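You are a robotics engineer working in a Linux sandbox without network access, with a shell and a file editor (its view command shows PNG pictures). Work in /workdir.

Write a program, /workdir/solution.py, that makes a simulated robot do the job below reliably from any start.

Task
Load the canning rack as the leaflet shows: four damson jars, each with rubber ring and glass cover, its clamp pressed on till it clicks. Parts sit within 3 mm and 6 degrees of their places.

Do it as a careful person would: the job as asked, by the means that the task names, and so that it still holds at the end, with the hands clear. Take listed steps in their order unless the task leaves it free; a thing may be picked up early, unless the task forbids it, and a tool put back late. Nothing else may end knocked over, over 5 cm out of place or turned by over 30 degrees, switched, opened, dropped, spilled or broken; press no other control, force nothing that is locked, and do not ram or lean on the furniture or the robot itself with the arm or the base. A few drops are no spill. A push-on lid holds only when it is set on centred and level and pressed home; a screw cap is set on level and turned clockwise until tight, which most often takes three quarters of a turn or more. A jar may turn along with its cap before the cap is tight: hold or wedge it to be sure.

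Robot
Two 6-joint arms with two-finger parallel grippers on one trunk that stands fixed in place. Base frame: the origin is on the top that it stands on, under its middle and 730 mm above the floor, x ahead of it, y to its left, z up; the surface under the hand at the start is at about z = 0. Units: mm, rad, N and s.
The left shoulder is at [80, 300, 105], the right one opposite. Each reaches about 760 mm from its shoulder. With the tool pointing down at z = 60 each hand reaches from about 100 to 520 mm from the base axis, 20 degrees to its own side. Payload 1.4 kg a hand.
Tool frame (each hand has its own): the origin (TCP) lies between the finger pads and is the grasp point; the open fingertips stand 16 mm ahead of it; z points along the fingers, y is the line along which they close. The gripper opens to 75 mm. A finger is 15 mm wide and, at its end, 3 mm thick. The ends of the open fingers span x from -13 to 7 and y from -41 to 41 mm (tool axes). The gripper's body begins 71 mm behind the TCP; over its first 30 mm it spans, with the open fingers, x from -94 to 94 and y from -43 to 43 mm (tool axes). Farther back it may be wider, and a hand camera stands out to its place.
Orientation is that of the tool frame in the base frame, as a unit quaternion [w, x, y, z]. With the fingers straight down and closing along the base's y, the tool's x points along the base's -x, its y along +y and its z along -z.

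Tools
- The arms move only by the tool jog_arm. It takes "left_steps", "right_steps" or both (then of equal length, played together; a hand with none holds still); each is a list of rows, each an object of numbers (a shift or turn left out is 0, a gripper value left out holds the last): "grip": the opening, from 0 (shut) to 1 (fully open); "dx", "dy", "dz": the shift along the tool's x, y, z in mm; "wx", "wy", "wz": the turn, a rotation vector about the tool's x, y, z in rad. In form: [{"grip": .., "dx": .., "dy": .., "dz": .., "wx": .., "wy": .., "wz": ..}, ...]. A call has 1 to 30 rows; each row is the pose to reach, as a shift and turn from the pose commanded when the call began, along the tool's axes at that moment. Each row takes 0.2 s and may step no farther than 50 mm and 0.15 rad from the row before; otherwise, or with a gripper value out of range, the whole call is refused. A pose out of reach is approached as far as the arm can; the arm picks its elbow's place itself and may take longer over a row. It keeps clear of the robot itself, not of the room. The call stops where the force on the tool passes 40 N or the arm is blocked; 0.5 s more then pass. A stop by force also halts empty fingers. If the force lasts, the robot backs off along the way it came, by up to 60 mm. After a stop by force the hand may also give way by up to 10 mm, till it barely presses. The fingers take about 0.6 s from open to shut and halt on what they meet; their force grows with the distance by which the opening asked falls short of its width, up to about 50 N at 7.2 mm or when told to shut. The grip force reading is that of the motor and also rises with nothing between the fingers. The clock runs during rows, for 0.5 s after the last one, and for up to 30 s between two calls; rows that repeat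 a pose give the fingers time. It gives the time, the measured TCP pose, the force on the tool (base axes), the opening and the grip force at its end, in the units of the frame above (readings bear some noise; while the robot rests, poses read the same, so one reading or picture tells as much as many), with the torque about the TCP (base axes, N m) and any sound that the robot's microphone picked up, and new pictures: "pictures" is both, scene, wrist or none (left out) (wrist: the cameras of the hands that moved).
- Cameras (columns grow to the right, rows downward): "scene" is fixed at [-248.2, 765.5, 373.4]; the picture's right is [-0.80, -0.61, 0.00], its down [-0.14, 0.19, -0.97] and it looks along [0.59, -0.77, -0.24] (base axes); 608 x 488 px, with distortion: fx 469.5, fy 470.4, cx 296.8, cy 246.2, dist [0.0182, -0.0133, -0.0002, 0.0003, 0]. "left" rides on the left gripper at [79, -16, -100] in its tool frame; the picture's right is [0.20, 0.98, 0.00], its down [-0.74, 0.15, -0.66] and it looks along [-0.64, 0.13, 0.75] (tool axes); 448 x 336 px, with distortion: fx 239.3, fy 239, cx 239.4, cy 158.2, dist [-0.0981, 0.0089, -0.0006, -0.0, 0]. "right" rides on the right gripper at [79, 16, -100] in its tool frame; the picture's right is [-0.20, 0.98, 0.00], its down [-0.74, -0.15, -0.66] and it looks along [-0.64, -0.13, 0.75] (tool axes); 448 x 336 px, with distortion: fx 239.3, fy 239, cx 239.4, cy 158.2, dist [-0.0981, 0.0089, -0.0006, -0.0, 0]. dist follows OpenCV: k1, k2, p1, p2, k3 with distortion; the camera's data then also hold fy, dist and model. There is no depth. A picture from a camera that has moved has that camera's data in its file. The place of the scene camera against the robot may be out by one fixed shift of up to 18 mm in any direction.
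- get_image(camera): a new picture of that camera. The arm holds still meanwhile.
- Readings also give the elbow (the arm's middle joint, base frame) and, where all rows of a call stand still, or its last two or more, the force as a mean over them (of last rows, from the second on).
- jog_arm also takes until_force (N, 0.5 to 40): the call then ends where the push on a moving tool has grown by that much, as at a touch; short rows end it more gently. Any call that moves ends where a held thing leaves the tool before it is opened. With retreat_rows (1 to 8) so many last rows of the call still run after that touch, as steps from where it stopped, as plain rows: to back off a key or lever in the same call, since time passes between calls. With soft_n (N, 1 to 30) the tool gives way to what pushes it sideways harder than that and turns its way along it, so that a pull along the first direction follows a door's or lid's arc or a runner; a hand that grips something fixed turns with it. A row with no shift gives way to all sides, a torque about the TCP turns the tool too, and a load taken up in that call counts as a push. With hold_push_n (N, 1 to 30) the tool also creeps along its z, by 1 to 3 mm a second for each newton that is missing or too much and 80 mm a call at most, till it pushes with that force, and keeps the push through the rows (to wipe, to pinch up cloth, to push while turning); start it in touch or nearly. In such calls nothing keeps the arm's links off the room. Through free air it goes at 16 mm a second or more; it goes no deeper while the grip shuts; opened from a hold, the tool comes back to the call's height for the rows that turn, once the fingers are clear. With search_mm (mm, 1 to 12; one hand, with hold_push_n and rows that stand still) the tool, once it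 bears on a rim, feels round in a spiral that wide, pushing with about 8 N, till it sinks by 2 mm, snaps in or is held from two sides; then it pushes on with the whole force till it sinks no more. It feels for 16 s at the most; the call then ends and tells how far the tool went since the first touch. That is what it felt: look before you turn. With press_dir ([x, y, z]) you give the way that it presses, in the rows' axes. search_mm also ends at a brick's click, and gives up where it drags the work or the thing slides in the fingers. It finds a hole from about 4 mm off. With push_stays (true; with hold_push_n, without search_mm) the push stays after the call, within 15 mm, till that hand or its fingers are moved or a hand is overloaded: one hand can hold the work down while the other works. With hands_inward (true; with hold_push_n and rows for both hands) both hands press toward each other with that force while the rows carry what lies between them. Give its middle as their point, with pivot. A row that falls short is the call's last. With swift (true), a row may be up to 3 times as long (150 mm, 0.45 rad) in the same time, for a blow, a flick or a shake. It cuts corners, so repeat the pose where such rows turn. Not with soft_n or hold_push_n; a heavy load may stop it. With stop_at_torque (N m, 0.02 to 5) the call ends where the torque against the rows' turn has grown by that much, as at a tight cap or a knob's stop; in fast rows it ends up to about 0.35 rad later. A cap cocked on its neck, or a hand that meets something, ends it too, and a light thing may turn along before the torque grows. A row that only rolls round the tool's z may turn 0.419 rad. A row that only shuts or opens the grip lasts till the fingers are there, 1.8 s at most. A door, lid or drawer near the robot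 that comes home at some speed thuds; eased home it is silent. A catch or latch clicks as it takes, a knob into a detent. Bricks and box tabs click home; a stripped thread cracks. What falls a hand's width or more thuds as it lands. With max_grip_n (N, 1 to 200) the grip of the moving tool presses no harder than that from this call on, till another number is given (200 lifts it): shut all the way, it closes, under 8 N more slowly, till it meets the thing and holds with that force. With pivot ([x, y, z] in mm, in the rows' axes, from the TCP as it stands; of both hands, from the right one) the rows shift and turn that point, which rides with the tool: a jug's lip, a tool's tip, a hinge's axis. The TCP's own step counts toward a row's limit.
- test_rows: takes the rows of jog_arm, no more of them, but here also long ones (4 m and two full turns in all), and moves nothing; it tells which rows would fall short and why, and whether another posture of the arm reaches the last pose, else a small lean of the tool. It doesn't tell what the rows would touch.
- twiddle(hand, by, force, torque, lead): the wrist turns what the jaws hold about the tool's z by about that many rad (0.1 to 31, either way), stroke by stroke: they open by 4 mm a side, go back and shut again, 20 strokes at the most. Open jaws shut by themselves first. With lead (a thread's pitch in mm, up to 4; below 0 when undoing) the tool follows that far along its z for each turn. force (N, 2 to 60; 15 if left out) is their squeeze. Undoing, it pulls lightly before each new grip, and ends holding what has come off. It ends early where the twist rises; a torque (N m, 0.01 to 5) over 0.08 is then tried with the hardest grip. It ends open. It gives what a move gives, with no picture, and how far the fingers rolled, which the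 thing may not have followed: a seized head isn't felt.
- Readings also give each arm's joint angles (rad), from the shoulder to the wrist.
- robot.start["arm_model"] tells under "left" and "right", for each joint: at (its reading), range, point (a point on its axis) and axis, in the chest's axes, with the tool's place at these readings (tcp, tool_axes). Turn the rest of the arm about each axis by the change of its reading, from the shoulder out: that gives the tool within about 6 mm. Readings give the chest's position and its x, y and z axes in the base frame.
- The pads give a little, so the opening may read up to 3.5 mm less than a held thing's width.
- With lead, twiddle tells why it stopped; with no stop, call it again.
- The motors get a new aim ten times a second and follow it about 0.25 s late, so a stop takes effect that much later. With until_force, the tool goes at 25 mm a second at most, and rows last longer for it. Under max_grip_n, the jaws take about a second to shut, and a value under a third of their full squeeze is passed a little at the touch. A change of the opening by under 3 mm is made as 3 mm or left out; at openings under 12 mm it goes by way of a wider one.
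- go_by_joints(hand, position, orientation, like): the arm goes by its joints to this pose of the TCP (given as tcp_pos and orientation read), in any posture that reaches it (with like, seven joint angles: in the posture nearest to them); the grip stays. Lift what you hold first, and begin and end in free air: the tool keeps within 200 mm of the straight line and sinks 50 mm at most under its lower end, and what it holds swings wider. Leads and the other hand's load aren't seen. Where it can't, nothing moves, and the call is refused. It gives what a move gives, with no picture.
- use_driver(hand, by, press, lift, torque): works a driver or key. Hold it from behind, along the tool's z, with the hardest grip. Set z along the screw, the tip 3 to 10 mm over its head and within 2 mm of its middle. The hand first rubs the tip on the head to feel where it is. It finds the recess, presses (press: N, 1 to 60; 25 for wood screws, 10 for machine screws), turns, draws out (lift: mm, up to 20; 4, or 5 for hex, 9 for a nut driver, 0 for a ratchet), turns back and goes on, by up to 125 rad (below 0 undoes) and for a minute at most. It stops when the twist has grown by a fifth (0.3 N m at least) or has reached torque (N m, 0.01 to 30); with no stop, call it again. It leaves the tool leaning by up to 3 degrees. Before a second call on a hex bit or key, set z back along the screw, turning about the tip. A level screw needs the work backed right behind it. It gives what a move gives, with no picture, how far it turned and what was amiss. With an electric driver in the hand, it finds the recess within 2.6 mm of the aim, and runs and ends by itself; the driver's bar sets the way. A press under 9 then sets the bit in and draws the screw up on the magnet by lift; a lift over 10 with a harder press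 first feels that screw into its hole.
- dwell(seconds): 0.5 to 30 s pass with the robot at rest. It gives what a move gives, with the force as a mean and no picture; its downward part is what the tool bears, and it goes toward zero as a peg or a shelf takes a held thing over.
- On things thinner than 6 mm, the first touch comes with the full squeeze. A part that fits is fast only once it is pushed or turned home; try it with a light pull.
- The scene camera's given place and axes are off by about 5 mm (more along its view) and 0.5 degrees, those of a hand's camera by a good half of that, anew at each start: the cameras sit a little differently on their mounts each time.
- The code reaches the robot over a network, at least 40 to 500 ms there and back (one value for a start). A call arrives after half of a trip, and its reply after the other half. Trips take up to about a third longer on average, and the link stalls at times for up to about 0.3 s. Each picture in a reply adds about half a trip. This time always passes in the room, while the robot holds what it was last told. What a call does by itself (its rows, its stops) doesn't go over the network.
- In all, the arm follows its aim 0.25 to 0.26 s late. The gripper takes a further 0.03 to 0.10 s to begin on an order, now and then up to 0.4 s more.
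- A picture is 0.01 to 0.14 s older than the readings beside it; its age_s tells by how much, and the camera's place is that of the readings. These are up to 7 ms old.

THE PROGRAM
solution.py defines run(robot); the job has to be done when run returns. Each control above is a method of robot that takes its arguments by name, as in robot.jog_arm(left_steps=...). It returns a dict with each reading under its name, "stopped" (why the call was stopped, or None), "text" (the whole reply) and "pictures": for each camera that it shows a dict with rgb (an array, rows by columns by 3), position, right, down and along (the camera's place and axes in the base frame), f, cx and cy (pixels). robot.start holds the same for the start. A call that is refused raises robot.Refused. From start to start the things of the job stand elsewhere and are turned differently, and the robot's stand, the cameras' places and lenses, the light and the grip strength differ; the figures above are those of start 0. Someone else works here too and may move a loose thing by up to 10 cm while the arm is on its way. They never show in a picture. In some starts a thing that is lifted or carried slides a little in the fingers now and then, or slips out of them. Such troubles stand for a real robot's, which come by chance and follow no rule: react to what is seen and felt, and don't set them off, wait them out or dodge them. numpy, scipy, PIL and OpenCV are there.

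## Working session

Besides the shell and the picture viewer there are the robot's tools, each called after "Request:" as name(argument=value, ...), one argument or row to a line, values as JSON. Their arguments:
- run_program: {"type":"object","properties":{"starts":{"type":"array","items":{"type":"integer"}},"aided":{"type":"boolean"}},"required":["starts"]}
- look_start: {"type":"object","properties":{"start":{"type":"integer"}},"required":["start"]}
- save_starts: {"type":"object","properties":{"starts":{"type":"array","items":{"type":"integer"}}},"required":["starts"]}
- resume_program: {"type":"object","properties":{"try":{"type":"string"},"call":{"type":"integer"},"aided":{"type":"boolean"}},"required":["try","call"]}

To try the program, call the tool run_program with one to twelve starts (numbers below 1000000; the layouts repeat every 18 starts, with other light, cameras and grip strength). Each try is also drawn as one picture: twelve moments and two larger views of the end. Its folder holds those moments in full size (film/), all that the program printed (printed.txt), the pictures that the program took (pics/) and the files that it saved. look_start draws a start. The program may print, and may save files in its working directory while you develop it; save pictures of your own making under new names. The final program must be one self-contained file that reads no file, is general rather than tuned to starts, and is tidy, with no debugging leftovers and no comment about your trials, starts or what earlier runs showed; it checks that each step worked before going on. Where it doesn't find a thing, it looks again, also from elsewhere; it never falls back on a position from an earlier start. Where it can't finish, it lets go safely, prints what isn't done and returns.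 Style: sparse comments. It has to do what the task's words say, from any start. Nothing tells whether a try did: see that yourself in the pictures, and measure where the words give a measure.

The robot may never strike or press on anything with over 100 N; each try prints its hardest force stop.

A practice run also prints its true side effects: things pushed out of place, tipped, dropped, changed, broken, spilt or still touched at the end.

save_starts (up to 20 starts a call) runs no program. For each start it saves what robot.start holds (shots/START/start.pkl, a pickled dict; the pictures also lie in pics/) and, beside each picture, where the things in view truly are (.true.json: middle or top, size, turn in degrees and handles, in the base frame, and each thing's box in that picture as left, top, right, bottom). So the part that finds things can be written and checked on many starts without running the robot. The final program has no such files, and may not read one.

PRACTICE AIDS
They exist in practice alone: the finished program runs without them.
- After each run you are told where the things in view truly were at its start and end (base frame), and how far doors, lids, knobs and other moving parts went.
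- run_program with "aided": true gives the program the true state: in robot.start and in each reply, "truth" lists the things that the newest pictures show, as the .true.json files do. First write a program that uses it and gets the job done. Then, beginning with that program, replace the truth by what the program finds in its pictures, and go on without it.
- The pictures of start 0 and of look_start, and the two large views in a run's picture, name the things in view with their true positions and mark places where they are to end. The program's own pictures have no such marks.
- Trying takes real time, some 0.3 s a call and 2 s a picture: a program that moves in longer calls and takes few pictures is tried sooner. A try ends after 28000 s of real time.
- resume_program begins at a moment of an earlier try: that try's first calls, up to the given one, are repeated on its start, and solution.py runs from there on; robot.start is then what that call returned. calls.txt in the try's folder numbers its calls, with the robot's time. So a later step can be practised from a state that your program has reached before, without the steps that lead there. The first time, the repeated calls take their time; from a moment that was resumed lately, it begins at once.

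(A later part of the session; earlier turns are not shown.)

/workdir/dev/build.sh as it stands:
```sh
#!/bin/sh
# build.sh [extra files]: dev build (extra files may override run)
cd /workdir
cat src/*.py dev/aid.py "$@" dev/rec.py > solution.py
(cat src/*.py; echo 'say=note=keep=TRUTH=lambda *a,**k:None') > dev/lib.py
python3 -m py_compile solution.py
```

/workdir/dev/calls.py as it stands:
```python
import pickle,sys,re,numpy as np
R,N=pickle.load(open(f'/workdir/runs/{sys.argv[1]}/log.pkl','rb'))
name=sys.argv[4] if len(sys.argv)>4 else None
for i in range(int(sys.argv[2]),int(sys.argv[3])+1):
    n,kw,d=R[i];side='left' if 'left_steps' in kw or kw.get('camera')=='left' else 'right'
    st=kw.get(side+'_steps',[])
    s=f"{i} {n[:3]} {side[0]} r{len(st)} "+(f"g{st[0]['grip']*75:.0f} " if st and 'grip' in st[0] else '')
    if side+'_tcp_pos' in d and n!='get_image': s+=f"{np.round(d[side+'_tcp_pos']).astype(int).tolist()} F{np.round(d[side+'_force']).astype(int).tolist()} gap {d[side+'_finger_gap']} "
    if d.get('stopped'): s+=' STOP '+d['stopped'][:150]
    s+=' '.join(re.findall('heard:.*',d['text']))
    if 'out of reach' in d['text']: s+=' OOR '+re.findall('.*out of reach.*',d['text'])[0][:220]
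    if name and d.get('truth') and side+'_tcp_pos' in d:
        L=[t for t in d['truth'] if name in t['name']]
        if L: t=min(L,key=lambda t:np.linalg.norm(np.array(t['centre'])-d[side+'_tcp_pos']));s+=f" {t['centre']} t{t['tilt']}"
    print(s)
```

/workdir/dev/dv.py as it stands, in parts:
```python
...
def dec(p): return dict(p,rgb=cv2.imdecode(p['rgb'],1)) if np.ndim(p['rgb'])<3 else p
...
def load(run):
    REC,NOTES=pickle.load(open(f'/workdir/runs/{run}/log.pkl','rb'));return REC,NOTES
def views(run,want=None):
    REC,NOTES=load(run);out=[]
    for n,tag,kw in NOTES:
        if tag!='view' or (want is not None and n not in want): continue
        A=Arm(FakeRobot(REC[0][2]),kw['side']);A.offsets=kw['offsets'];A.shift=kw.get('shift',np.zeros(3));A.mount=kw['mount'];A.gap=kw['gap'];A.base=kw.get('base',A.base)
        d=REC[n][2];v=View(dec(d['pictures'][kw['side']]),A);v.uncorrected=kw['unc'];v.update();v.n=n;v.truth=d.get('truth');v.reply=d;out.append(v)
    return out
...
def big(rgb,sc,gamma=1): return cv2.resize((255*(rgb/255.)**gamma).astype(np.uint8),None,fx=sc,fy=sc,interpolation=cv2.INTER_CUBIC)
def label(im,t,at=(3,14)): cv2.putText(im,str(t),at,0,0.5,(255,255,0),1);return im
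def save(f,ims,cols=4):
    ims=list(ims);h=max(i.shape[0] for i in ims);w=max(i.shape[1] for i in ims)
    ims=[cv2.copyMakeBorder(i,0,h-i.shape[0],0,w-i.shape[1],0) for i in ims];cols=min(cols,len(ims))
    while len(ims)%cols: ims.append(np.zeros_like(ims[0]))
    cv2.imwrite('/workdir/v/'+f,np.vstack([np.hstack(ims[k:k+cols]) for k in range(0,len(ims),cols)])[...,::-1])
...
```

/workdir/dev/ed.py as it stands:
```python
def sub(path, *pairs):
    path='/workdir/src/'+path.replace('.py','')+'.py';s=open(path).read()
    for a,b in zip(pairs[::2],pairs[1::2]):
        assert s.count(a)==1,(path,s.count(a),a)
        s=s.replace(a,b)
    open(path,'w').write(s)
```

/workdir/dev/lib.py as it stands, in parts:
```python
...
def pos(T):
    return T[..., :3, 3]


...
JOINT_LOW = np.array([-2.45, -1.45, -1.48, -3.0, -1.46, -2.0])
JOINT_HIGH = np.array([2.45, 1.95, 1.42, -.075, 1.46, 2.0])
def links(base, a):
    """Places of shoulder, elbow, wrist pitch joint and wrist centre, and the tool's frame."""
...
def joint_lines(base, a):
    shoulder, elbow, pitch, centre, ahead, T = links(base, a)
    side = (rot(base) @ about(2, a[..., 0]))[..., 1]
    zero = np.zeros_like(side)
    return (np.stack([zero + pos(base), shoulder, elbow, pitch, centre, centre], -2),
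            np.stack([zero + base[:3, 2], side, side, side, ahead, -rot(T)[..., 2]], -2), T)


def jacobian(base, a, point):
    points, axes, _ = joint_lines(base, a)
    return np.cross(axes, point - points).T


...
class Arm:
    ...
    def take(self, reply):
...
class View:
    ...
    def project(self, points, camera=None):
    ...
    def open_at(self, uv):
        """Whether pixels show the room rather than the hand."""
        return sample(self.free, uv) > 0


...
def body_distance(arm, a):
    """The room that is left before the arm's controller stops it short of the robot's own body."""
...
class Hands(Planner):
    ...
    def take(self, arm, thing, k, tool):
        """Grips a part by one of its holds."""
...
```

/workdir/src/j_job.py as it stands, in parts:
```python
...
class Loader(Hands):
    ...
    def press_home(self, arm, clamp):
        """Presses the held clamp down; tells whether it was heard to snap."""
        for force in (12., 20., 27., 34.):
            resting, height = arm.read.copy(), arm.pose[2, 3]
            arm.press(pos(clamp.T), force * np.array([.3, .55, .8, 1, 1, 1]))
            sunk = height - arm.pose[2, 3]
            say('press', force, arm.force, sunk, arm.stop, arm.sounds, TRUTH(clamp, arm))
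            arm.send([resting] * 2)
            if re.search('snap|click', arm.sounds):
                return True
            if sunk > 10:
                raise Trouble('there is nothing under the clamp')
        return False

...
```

```bash
cd /workdir && dev/build.sh
grep -hE '\] (clamped|square up .* True)' runs/034_start*/out.txt | sed 's/  */ /g' | awk '/square/{print prev; print; getline; print "   ->", $0; prev=$0; next}{prev=$0}' | cut -c1-130
echo; for k in jar ring cover; do echo $k $(cat runs/034_start*/out.txt | grep -c "check $k"); done; echo sq $(cat runs/034_start*/out.txt | grep -c "square up.*False")
echo presses; grep -h '\] press ' runs/034_start*/out.txt | awk '{print $3, ($0~/snap/)}' | sort | uniq -c | tr '\n' ';'
echo; sed -n '/^\[97[0-9]\]/,/^\[102[0-9]\]/p' runs/034_start65/out.txt | sed 's/  */ /g' | cut -c1-125 | grep -v follows | head -22
echo; grep -E '^\[3[456][0-9]\]' runs/034_start68/out.txt | sed 's/  */ /g' | cut -c1-150
```

```text
[1128] clamped [-1.79 0.11 -0.24] 0.74 [-2.48 0.93 -0.06] 0.65 TRUE [427.0, -151.0, 90.0] t0 y-133.0
[1128] square up right [-0.86 0.5 0. ] 0.01 True
   -> [1155] clamped [-0.15 -0.6 -0.5 ] 0.68 [-0.41 -0.26 -0.04] 0.74 TRUE [429.0, -153.0, 90.0] t0 y-133.0
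[1161] clamped [-0.17 -1.23 0.27] 0.66 [ 0.45 -2.19 0.03] 0.76 TRUE [325.0, -50.0, 90.0] t0 y-165.0
[1161] square up right [0. 1. 0.] 0.02 True
   -> [1184] clamped [ 0.13 -0.84 0.43] 0.64 [ 0.59 -1.97 0.01] 0.65 TRUE [325.0, -50.0, 90.0] t0 y-165.0
[1128] clamped [-1.5 0.52 0.19] 0.68 [-2.28 0.43 -0.07] 0.67 TRUE [427.0, 53.0, 90.0] t0 y-126.0
[1128] square up right [-0.97 0.26 0. ] 0.0 True
   -> [1149] clamped [-1.14 0.29 0.11] 0.64 [-1.22 0.08 -0.03] 0.68 TRUE [428.0, 53.0, 90.0] t0 y-126.0
[1172] clamped [0.45 1.66 0.63] 0.64 [ 1.62 2.11 -0.01] 0.6 TRUE [326.0, -50.0, 90.0] t0 y-163.0
[1172] square up left [0.71 0.71 0. ] 0.01 True
   -> [1191] clamped [-0.19 0.98 0.08] 0.59 [-0.13 0.95 -0.03] 0.48 TRUE [324.0, -52.0, 90.0] t0 y-164.0
[1372] clamped [ 1.14 -0.83 0.05] 0.65 [ 2.25 -1.42 0.06] 0.63 TRUE [327.0, 151.0, 90.0] t0 y-166.0
[1372] square up left [-0.86 0.51 0. ] 0.0 True
   -> [1394] clamped [ 1.05 -0.7 0.38] 0.66 [ 1.24 -0.41 0.06] 0.54 TRUE [326.0, 151.0, 90.0] t0 y-166.0
[1037] clamped [-1.54 0.58 0.04] 0.66 [-2.6 -0.2 0. ] 0.71 TRUE [427.0, 52.0, 90.0] t0 y-119.0
[1037] square up left [0.97 0.26 0. ] 0.02 True
   -> [1055] clamped [-0.75 0.05 0.57] 0.69 [-0.78 -0.08 -0.02] 0.77 TRUE [429.0, 52.0, 90.0] t0 y-119.0
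[1064] clamped [-1.07 0.06 0.72] 0.75 [-2.19 0.61 0.02] 0.77 TRUE [427.0, -52.0, 90.0] t0 y-122.0
[1064] square up right [-0.97 0.26 0. ] 0.0 True
   -> [1082] clamped [-0.93 0.21 0.59] 0.65 [-1.53 0.8 -0.03] 0.67 TRUE [428.0, -52.0, 90.0] t0 y-122.0
[1091] clamped [-0.91 -1.54 0.18] 0.66 [-2.16 -1.76 0.01] 0.64 TRUE [427.0, -50.0, 90.0] t0 y-118.0
[1091] square up left [0.71 0.71 0. ] 0.0 True
   -> [1113] clamped [-0.11 -0.26 -0.23] 0.71 [-0.51 -0.6 -0.06] 0.79 TRUE [429.0, -48.0, 90.0] t0 y-118.0
[1083] clamped [-1.58 -1.6 0.03] 0.66 [-1.97 -1.47 -0.09] 0.62 TRUE [427.0, 1.0, 90.0] t0 y-129.0
[1083] square up left [0.87 0.5 0. ] 0.01 True
   -> [1106] clamped [-0.87 -0.19 0.56] 0.6 [-0.54 -0.64 0.01] 0.68 TRUE [429.0, 2.0, 90.0] t0 y-129.0

jar 48
ring 65
cover 51
sq 17
presses
     37 12.0 0;     13 12.0 1;      7 20.0 0;     29 20.0 1;      3 27.0 0;      2 27.0 1;      2 34.0 0;
[971] second look [-0.53 -1.29 -0.22]
[973] entry True [0.11 0.31 0.15] want [ 325.86 -149.12 94.64] TRUE [329.0, -148.0, 114.0] t5 y90.0
[975] probe -1.01 [2.6 1.9 0.8]
[976] down [-2.29 -0.3 3.22] [1.4 0.2 9.9] TRUE [326.0, -148.0, 89.0] t4 y90.0
[976] PULL0 unsnapped
[980] pull False 9.37 TRUE [323.0, -150.0, 99.0] t3 y90.0
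[985] press 12.0 [-0.2 -0.3 12.1] 1.09 None TRUE [329.0, -148.0, 89.0] t4 y89.0
[987] press 20.0 [ 0.5 0.8 19.5] 4.14 None TRUE [328.0, -148.0, 88.0] t0 y89.0
[989] press 27.0 [ 0.3 0.5 24.4] 6.52 None TRUE [328.0, -148.0, 88.0] t0 y89.0
[991] press 34.0 [-0.1 -0.4 31.3] 7.8 None TRUE [328.0, -148.0, 88.0] t0 y89.0
[995] pull False 12.71 TRUE [328.0, -149.0, 100.0] t0 y89.0
[1001] press 12.0 [-0.4 0.7 14.6] 0.86 None TRUE [333.0, -148.0, 88.0] t1 y90.0
[1003] press 20.0 [ 1.3 -0.5 21.4] 1.83 None TRUE [333.0, -148.0, 88.0] t0 y90.0
[1005] press 27.0 [ 1.5 0.7 26.6] 5.81 None TRUE [333.0, -148.0, 88.0] t0 y90.0
[1007] press 34.0 [-0.7 1.3 32.3] 7.09 None TRUE [333.0, -148.0, 88.0] t0 y90.0
[1011] pull False 10.31 TRUE [333.0, -149.0, 98.0] t1 y90.0
[1015] press 12.0 [-0.4 0.3 13.4] 1.02 None TRUE [325.0, -148.0, 89.0] t0 y90.0
[1017] press 20.0 [-0.5 0.5 20.8] 2.82 None heard: snap TRUE [325.0, -148.0, 88.0] t0 y90.0
[1020] KEPT

[344] check jar [-0.11 -0.19 -0.21] 0.72 0.61 TRUE [430.0, -2.0, 53.0] t0 y-57.0
[344] KEPT
[351] inspect jar 3 0.53 0.32 [143.9 443.53 29.21] 88.0 TRUE [148.0, 444.0, 28.0] t88 y82.0
[351] --- jar [143.9 443.53 29.21] left hold 18 lean 35.82 stop None
[354] locate jar 0.61 moved [ 1.48 0.42 -0.01] to [180.35 442.89 27.98]
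[358] blocked 0 [ 0.06 -3.46 -14.23] [-0.8 5.4 12.5] [-0.73 1.17 -0.65]
[367] inspect jar 3 0.59 0.42 [146.36 446.98 29.42] 88.0 TRUE [148.0, 444.0, 28.0] t88 y82.0
[367] TROUBLE Trouble('the hand met something')
[367] KEPT
```

```bash
cd /workdir && python3 dev/calls.py 034_start68 352 360 | cut -c1-200; python3 - <<'EOF'
import sys;sys.path.insert(0,'dev')
from dv import *
R,N=load('034_start68')
V=views('034_start68',set(range(345,368)))
p=np.array([55,385,30.])
good=[v for v in V if v.open_at(v.project(p))]
print([v.n for v in V],[v.n for v in good])
A=V[0].arm if V[0].arm.side=='left' else [v.arm for v in V if v.arm.side=='left'][0]
A.take(R[358][2]);T=A.pose;print(T);print('camera',pos(T@A.mount));print([np.round(x) for x in links(A.base,A.angles)[:4]])
sc=dec(R[0][2]['pictures']['scene'])['rgb']
save('a.png',[big(sc,1.1)]+[label(big(v.rgb,1.5),v.n) for v in (good or V)[:3]],2)
EOF
```

```text
352 jog l r3 g75 [148, 469, 118] F[-1, 2, 1] gap 74.6 
353 jog l r11 [110, 483, 90] F[1, -1, 0] gap 74.6 
354 get l r0 
355 jog l r6 [111, 480, 76] F[1, 2, 1] gap 74.6 
356 jog l r6 [112, 474, 52] F[0, 1, 1] gap 74.6 
357 jog l r2 [111, 474, 54] F[-1, 1, 0] gap 74.6 
358 jog l r6 [110, 472, 46] F[-1, 5, 12] gap 74.4  OOR left hand out of reach, approached as far as the arm can: row 4 (row 4: the arm would meet the robot's body; short by 4.0 mm and 0.0 rad)
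359 jog l r2 [110, 472, 47] F[0, 4, 9] gap 74.4 
360 jog l r2 [110, 473, 47] F[-1, 3, 4] gap 74.6 
[347, 349, 351, 354, 363, 365, 367] [347, 349, 354, 363, 365]
[[  0.84  -0.02   0.54 135.51]
 [  0.12  -0.96  -0.23 447.82]
 [  0.52   0.26  -0.81  47.05]
 [  0.     0.     0.     1.  ]]
camera [150.19 494.65 162.85]
[array([ 55., 319., 105.]), array([ 55., 309., 369.]), array([  0., 510., 226.]), array([  9., 481., 159.])]
```

View /workdir/v/a.png

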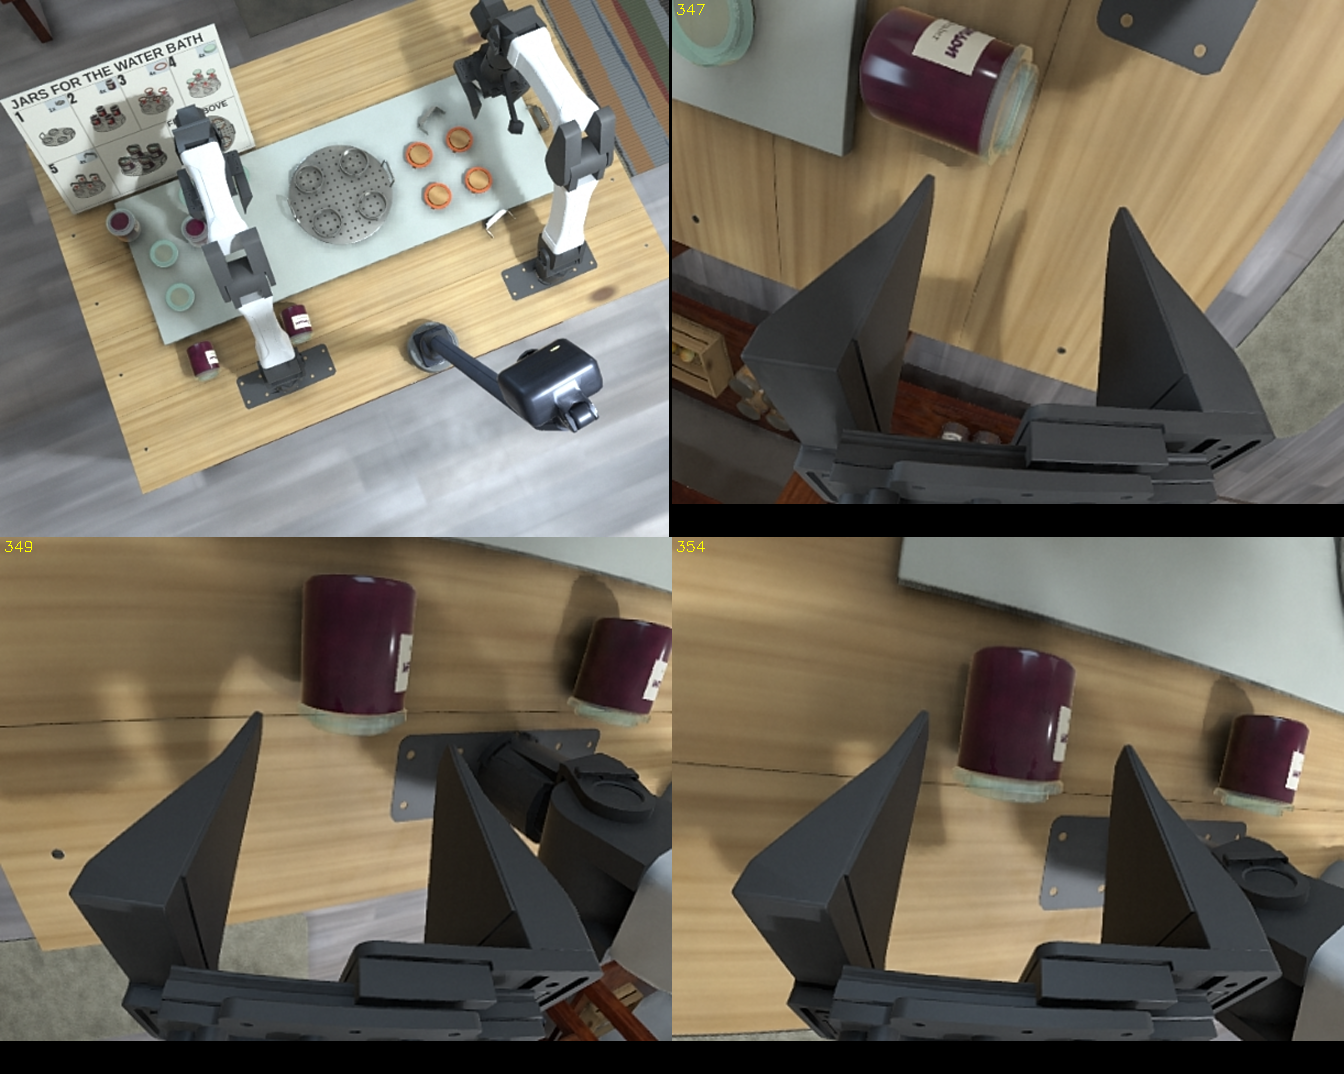

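```bash
cd /workdir && python3 - <<'EOF'
import sys;sys.path.insert(0,'dev')
from dv import *
R,N=load('034_start68')
A=views('034_start68',{354})[0].arm
for i in (357,358,359,360):
    A.take(R[i][2]);pts,axes,T=joint_lines(A.nominal_base,A.read)
    print(i,'read',A.read,'torque',A.force@jacobian(A.nominal_base,A.read,pos(T))/1000+axes@A.torque,'body',body_distance(A,A.angles).round(1))
print(JOINT_LOW,JOINT_HIGH,np.degrees(A.offsets),A.shift)
print(R[0][2]['arm_model']['left'] if 0 else '')
EOF
```

```text
357 read [ 1.95 -0.03  0.81 -0.42 -0.47  1.21] torque [ 0.29 -0.01 -0.41 -0.3   0.05  0.04] body 31.5
358 read [ 1.95 -0.    0.82 -0.44 -0.46  1.2 ] torque [-0.24 -1.58 -2.99  0.38 -0.17  0.14] body 29.7
359 read [ 1.95 -0.    0.82 -0.44 -0.46  1.21] torque [-0.4  -1.18 -2.28  0.15  0.07  0.06] body 30.0
360 read [ 1.95 -0.    0.82 -0.44 -0.46  1.21] torque [-0.07 -0.57 -1.41 -0.13  0.1   0.  ] body 30.4
[-2.45 -1.45 -1.48 -3.   -1.46 -2.  ] [ 2.45  1.95  1.42 -0.07  1.46  2.  ] [-0.74  0.    0.18  5.17  1.77 -2.41] [21.27 -0.77 -4.53]
```

```bash
cd /workdir && for f in runs/02[5-9]_*/out.txt runs/03[0-4]_*/out.txt; do n=$(grep -c 'slipped' $f); [ $n -gt 0 ] && echo $(dirname $f | cut -c6-) $(grep 'slipped' $f | sed 's/TROUBLE2* Missing(.the //; s/ slipped out.)//' | head -6 | tr '\n' ' '); done; ls -d runs/02[5-9]_* runs/03[0-4]_* | cut -c6-8 | uniq -c | tr '\n' ' '; echo; cat runs/03[134]_*/out.txt | grep TROUBLE | sed 's/.*TROUBLE2* //' | sort | uniq -c | sort -rn | head -24
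```

```text
030_start7 [258] jar
033_start53 [281] jar [888] cover
     10 029       4 030       6 031      12 032      12 033      12 034 
     20 Trouble('no way to take the clamp there')
     15 Trouble('the clamp did not go home')
     10 Trouble('the hand met something')
     10 Trouble('no room for the hand')
      7 Trouble('no way to take the ring there')
      6 Trouble('no way to take the cover there')
      5 Trouble('the jar did not go home')
      4 Trouble('the clamp lies awkwardly in the hand')
      4 Trouble('no cover was found')
      3 Missing('the ring is not there')
      2 Trouble('something is in the way of the clamp')
      2 Missing('the fingers missed the ring')
      2 Missing('the cover is not in its place')
      1 Trouble('there is nothing under the clamp')
      1 Trouble('the ring does not sit well')
      1 Trouble('the cover is not on the jar')
      1 Trouble('the cover does not sit well')
      1 Trouble('the cover did not go home')
      1 Trouble('the arm was stopped on its way')
      1 Trouble('no ring was found')
      1 Missing('the ring is not in its place')
      1 Missing('the jar slipped out')
      1 Missing('the fingers missed the cover')
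      1 Missing('the cover went missing')
```

```bash
cd /workdir && grep -l 'nothing under' runs/034*/out.txt; grep -h -B22 'nothing under' runs/034*/out.txt | sed 's/  */ /g' | cut -c1-140 | tail -23; echo; grep -B9 -A8 'cover slipped' runs/033_start53/out.txt | sed 's/  */ /g' | cut -c1-140
```

```text
runs/034_start68/out.txt
[2459] in hand 0.74 [ 0.19 -0.01 -0.14] [-0.09 -0.2 0.11] gap 62.4 at [ 348.58 -354.69 50.06] TRUE [346.0, -356.0, 51.0] t11 y149.0
[2460] entry True [ 0.33 -0.34 -0.3 ] want [ 349.33 -355.27 35.5 ] TRUE [348.0, -357.0, 34.0] t12 y150.0
[2461] down [-0.03 -0.09 -0.68] [-0.9 0. 2. ] TRUE [347.0, -356.0, 30.0] t12 y150.0
[2463] --- clamp [ 349.33 -355.27 28.5 ] right hold 48 lean 24.0 stop None
[2466] locate clamp 0.65 moved [-1.82 -6.08 0.09] to [ 347.51 -361.34 35.59]
[2466] --- clamp [ 347.51 -361.34 28.59] right hold 48 lean 24.0 stop None
[2468] locate clamp 0.69 moved [ 0.44 -0.4 0.03] to [ 347.95 -361.75 35.61]
[2474] shut 13.0 off [ 0.75 -0.17 0.63] [-0.02 0.27 0.1 ] TRUE [345.0, -359.0, 29.0] t0 y150.0
[2478] in hand 0.8 [-0.53 0.11 0.63] [-0.04 0.75 0.19] gap 13.0 at [325.74 101.6 133.22] TRUE [326.0, 101.0, 134.0] t0 y-90.0
[2478] cover seen 72 0.12
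[2482] second look [0.34 0.01 1.57]
[2485] entry True [-0.16 -0.58 0.43] want [326.46 102.19 96.07] TRUE [326.0, 100.0, 117.0] t1 y-90.0
[2487] probe 0.11 [4.1 4.9 1.9]
[2488] down [0.68 0.73 0.87] [3.4 4.1 2.5] TRUE [327.0, 102.0, 90.0] t1 y-90.0
[2489] press 12.0 [ 0.8 2.2 13. ] 2.93 None TRUE [326.0, 102.0, 89.0] t1 y-90.0
[2491] press 20.0 [ 0.2 -0.6 18.7] 4.59 None TRUE [326.0, 102.0, 89.0] t1 y-90.0
[2493] press 27.0 [-0.7 -2.3 24. ] 11.69 None TRUE [326.0, 102.0, 89.0] t1 y-90.0
[2498] in hand 0.72 [0.25 0.03 0.6 ] [ 0.01 -0.15 0.12] gap 13.0 at [ 500.79 -308.53 52.79] TRUE [498.0, -307.0, 52.0] t1 y179.0
[2500] entry True [0.38 0.34 0.48] want [ 499.2 -309.85 35.5 ] TRUE [497.0, -308.0, 32.0] t0 y180.0
[2501] down [0.48 0.33 0.7 ] [-1.7 -0.5 3.5] TRUE [497.0, -308.0, 29.0] t0 y180.0
[2511] inspect clamp 3 0.3 0.12 [ 498.51 -308.96 29.38] 0.0 TRUE [497.0, -308.0, 29.0] t0 y179.0
[2517] inspect clamp 6 0.37 0.1 [ 498.31 -309.4 29.82] 0.0 TRUE [497.0, -308.0, 29.0] t0 y179.0
[2517] TROUBLE Trouble('there is nothing under the clamp')

[851] in hand 0.67 [-0.17 -0.01 0.23] [ 0.02 0.15 -0. ] gap 56.9 at [324.69 -48.71 112.43] TRUE [325.0, -50.0, 112.0] t0 y-159.0
[856] entry True [-0.19 0.06 -0.57] want [324.41 -46.61 85.49] TRUE [324.0, -48.0, 97.0] t2 y-158.0
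[859] down [ 0.3 -0.42 0.16] [ 2.7 -3.9 1.6] TRUE [325.0, -48.0, 91.0] t2 y-159.0
[868] check cover [ 0.55 -0.13 -0.19] 0.28 0.73 TRUE [325.0, -48.0, 90.0] t0 y-159.0
[868] KEPT
[875] inspect cover 3 0.39 0.33 [392.97 298.6 28.26] 0.0 TRUE [392.0, 295.0, 29.0] t0 y-90.0
[875] --- cover [392.97 298.6 28.26] left hold 3 lean 30.0 stop None
[878] locate cover 0.75 moved [ 1.24 -1.89 0.08] to [394.21 296.7 22.84]
[885] shut 57.1 off [-0.1 -0.28 -0.25] [ 0.45 -0.1 0.11] TRUE [392.0, 294.0, 29.0] t0 y-90.0
[888] TROUBLE Missing('the cover slipped out')
[897] inspect cover 3 0.03 0.02 [441.89 190.46 25.77] 16.3 TRUE [412.0, 258.0, 26.0] t19 y-99.0
[903] inspect cover 6 0.03 0.03 [442.24 190.51 25.71] 16.4 TRUE [412.0, 258.0, 26.0] t19 y-99.0
[903] GONE cover [422.93 202.37 103.67]
[915] found cover 0.53 [413.09 259.35 25.63] 18.78
[921] inspect cover 3 0.49 0.34 [412.27 259.74 26.35] 18.31 TRUE [412.0, 258.0, 26.0] t19 y-99.0
[927] inspect cover 3 0.47 0.38 [413.26 260.14 25.9 ] 19.99 TRUE [412.0, 258.0, 26.0] t19 y-99.0
[927] --- cover [413.26 260.14 25.9 ] left hold 3 lean 11.22 stop None
[930] locate cover 0.9 moved [ 0.28 -1.53 0.15] to [412.93 260.39 20.88]
```

```bash
cd /workdir && python3 - <<'EOF'
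import sys;sys.path.insert(0,'dev')
from ed import sub
sub('j_job.py',"            if sunk > 10:\n","            if sunk > 22:\n")
EOF
grep -nE 'say\(|note\(|keep\(|TRUTH' src/*.py | cut -c1-100; echo; grep -nvE 'say\(|note\(|keep\(|TRUTH' src/*.py | awk -F: '{s=$0; sub(/^[^:]*:[^:]*:/,"",s); if (length(s)>120) print $1":"$2": "s}'; python3 -c "import pyflakes" 2>&1; python3 -c "import pycodestyle" 2>&1
```

```text
src/g_bench.py:168:            say('tune', arm.side, share, len(self.sightings), error, pos(self.rac
src/h_find.py:171:            say('inspect', thing.name, len(views), score, rival, seen.middle, seen
src/i_hands.py:13:    if slid[1] > firm[1] + .14: say('SLID', firm[1], slid[1])
src/i_hands.py:49:        say('locate', thing.name, share, 'moved', pos(T) - pos(thing.T), 'to', pos
src/i_hands.py:50:        note('fit', n=view.n, kind=thing.name, T=T)
src/i_hands.py:67:                say('blocked', left, pos(goal) - pos(arm.pose), arm.force, arm.tor
src/i_hands.py:81:        say('shut', arm.gap, 'off', pos(off), np.degrees(turn_vec(rot(off))), TRUT
src/i_hands.py:131:            say('in hand', share, pos(off), np.degrees(turn_vec(rot(off))), 'gap'
src/i_hands.py:132:            note('fit', n=view.n, kind=thing.name, T=view.tool @ inv(seen))
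src/i_hands.py:154:            say('second look', shift)
src/i_hands.py:157:        say('entry', ok, apply(arm.pose, [thing.foot])[0] - apply(start, [thing.f
src/i_hands.py:162:            say('probe', height() - sunk + 7, arm.force)
src/i_hands.py:165:        say('down', apply(arm.pose, [thing.foot])[0] - apply(tool, [thing.foot])[
src/i_hands.py:193:        say('unseat', cost, arm.side, raised)
src/i_hands.py:202:        say('tipped', arm.gap, TRUTH(ring, arm))
src/i_hands.py:204:        say('shifted', arm.gap, pos(arm.pose) - pos(tipped), TRUTH(ring, arm))
src/i_hands.py:220:                say('---', thing.name, thing.middle, arm.side, 'hold', k, 'lean',
src/j_job.py:12:    say('cover seen', len(g), len(g) and np.percentile(g - r, 20))
src/j_job.py:25:    say('follows', seen.sum(), along, behind)
src/j_job.py:46:            if score > kind.likely - .08: say('found', thing.name, score, thing.midd
src/j_job.py:101:        for view in views: note('fit', n=view.n, kind=thing.name, T=T)
src/j_job.py:103:        say('check', thing.name, shift, thing.tilt, share, TRUTH(thing, self.arms[0
src/j_job.py:123:        say('square up', arm.side, axes[k][:, 1], aside[k], clamped)
src/j_job.py:162:            say('press', force, arm.force, sunk, arm.stop, arm.sounds, TRUTH(clamp,
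src/j_job.py:176:        note('pull', before=before.n, after=arm.view.n, T=clamp.T, hold=clamp.hold,
src/j_job.py:177:        say('pull', fast, arm.pose[2, 3] - before.tool[2, 3], TRUTH(clamp, arm))
src/j_job.py:205:            say('clamped', pos(clamp.T) - pos(self.seat(Clamp, cup)), plain, pos(co
src/j_job.py:270:                    say('TROUBLE', repr(trouble))
src/j_job.py:300:        say('GONE', thing.name, thing.middle)
src/j_job.py:316:                say('TROUBLE2', repr(trouble))
src/j_job.py:332:                say('TROUBLE', repr(trouble))
src/j_job.py:335:            keep(self)
src/j_job.py:344:                say('TROUBLE', repr(trouble))
src/j_job.py:351:        keep(self)

src/b_arm.py:116:                 if not self.stop or 'the measured one' in self.stop or norm(pos(forward(self.base, self.command)) - here) > 20:
src/d_rack.py:13:                               + [along_circle(CUP_RADIUS + 1.5, CUP_HEIGHT, n=60) + np.r_[c, np.zeros(6)] for c in CUPS])
src/e_room.py:27:     return np.r_[np.c_[fingers, np.zeros(len(fingers))], body, [[-44, 0, -120, 36], [15, 0, -118, 16], [45, 0, -116, 16]]]
src/e_room.py:118:             step = raised(chain[-1] + rng.normal(0, rng.uniform(.03, .35), 6), rng.uniform(0, .3), rng.uniform(-.15, .2))
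src/f_things.py:155:         glass = round_outline(eye, [(29, 65, side, GREEN)] + [(22, 70, side, GREEN)] * int(eye[2] > 20), [(29, 58, 65, GREEN)])
src/f_things.py:244:     rests = np.array([R for R, _ in spun(6, np.eye(3), 0, 180) + spun(12, about(0, np.pi / 2)) + spun(4, about(0, np.pi), 0, 180)])
src/f_things.py:251:     corners = np.array([[x * s, y, z] for x, z in ((32.7, -23.5), (31.2, 1.2), (23.3, 9.5)) for s in (-1, 1) for y in (-7, 7)])
src/g_bench.py:25:         solids = [Solid(frame([15, 0, 0]), 0, 70, 55), Solid(frame(MAST[0], aligning(UP, MAST[1] - MAST[0])), 0, 900, 32)]
src/g_bench.py:128:         return points[near & (points[:, 0] > 50) & np.all([s.distance(points + [0, 0, 40]) > 0 for s in self.furniture], 0)]
src/h_find.py:116:         return [np.cross(UP, self.rack[:3, k] * np.sign(own[k])) for k in (0, 1) if abs(abs(own[k]) - BOARD_HALF[k]) < reach]
src/h_plan.py:30:             cost[can] = np.where(clear > -.5 - leeway, (angle_between(tools[can][:, :3, 2], -UP) / 50) ** 2 + .5 * a[:, 4] ** 2
src/i_hands.py:10:     start, pivot, axes = view.tool @ inv(thing.hold), apply(view.tool, [[0, 0, 10]])[0], np.kron(np.eye(2), rot(view.tool))
src/i_hands.py:11:     firm, slid = (seek(thing, [view], start, axes * slack, pivot) for slack in (thing.slack, np.maximum(thing.slack, SLIDE)))
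src/i_hands.py:55:         if norm(pos(change)) > 5 or norm(turn_vec(rot(change))) > .15 or np.isinf(self.effort(arm, tool[None], gap, [thing], 2)):
src/i_hands.py:107:             tools = (leans[:, None] @ (thing.turns if near is None else thing.fine_turns) @ thing.hold).reshape(-1, 4, 4)
src/j_job.py:110:         """Shuts the fingers across a jar's flange: lightly to centre what lies on it, firmly to centre a clamped jar."""
src/j_job.py:255:         loaded = [Solid(self.seat(Jar, cup), 0, Clamp.seat + Clamp.high + 8, Clamp.radius + 4) for cup in range(len(CUPS))]
Traceback (most recent call last):
  File "<string>", line 1, in <module>
    import pyflakes
ModuleNotFoundError: No module named 'pyflakes'
Traceback (most recent call last):
  File "<string>", line 1, in <module>
    import pycodestyle
ModuleNotFoundError: No module named 'pycodestyle'
```

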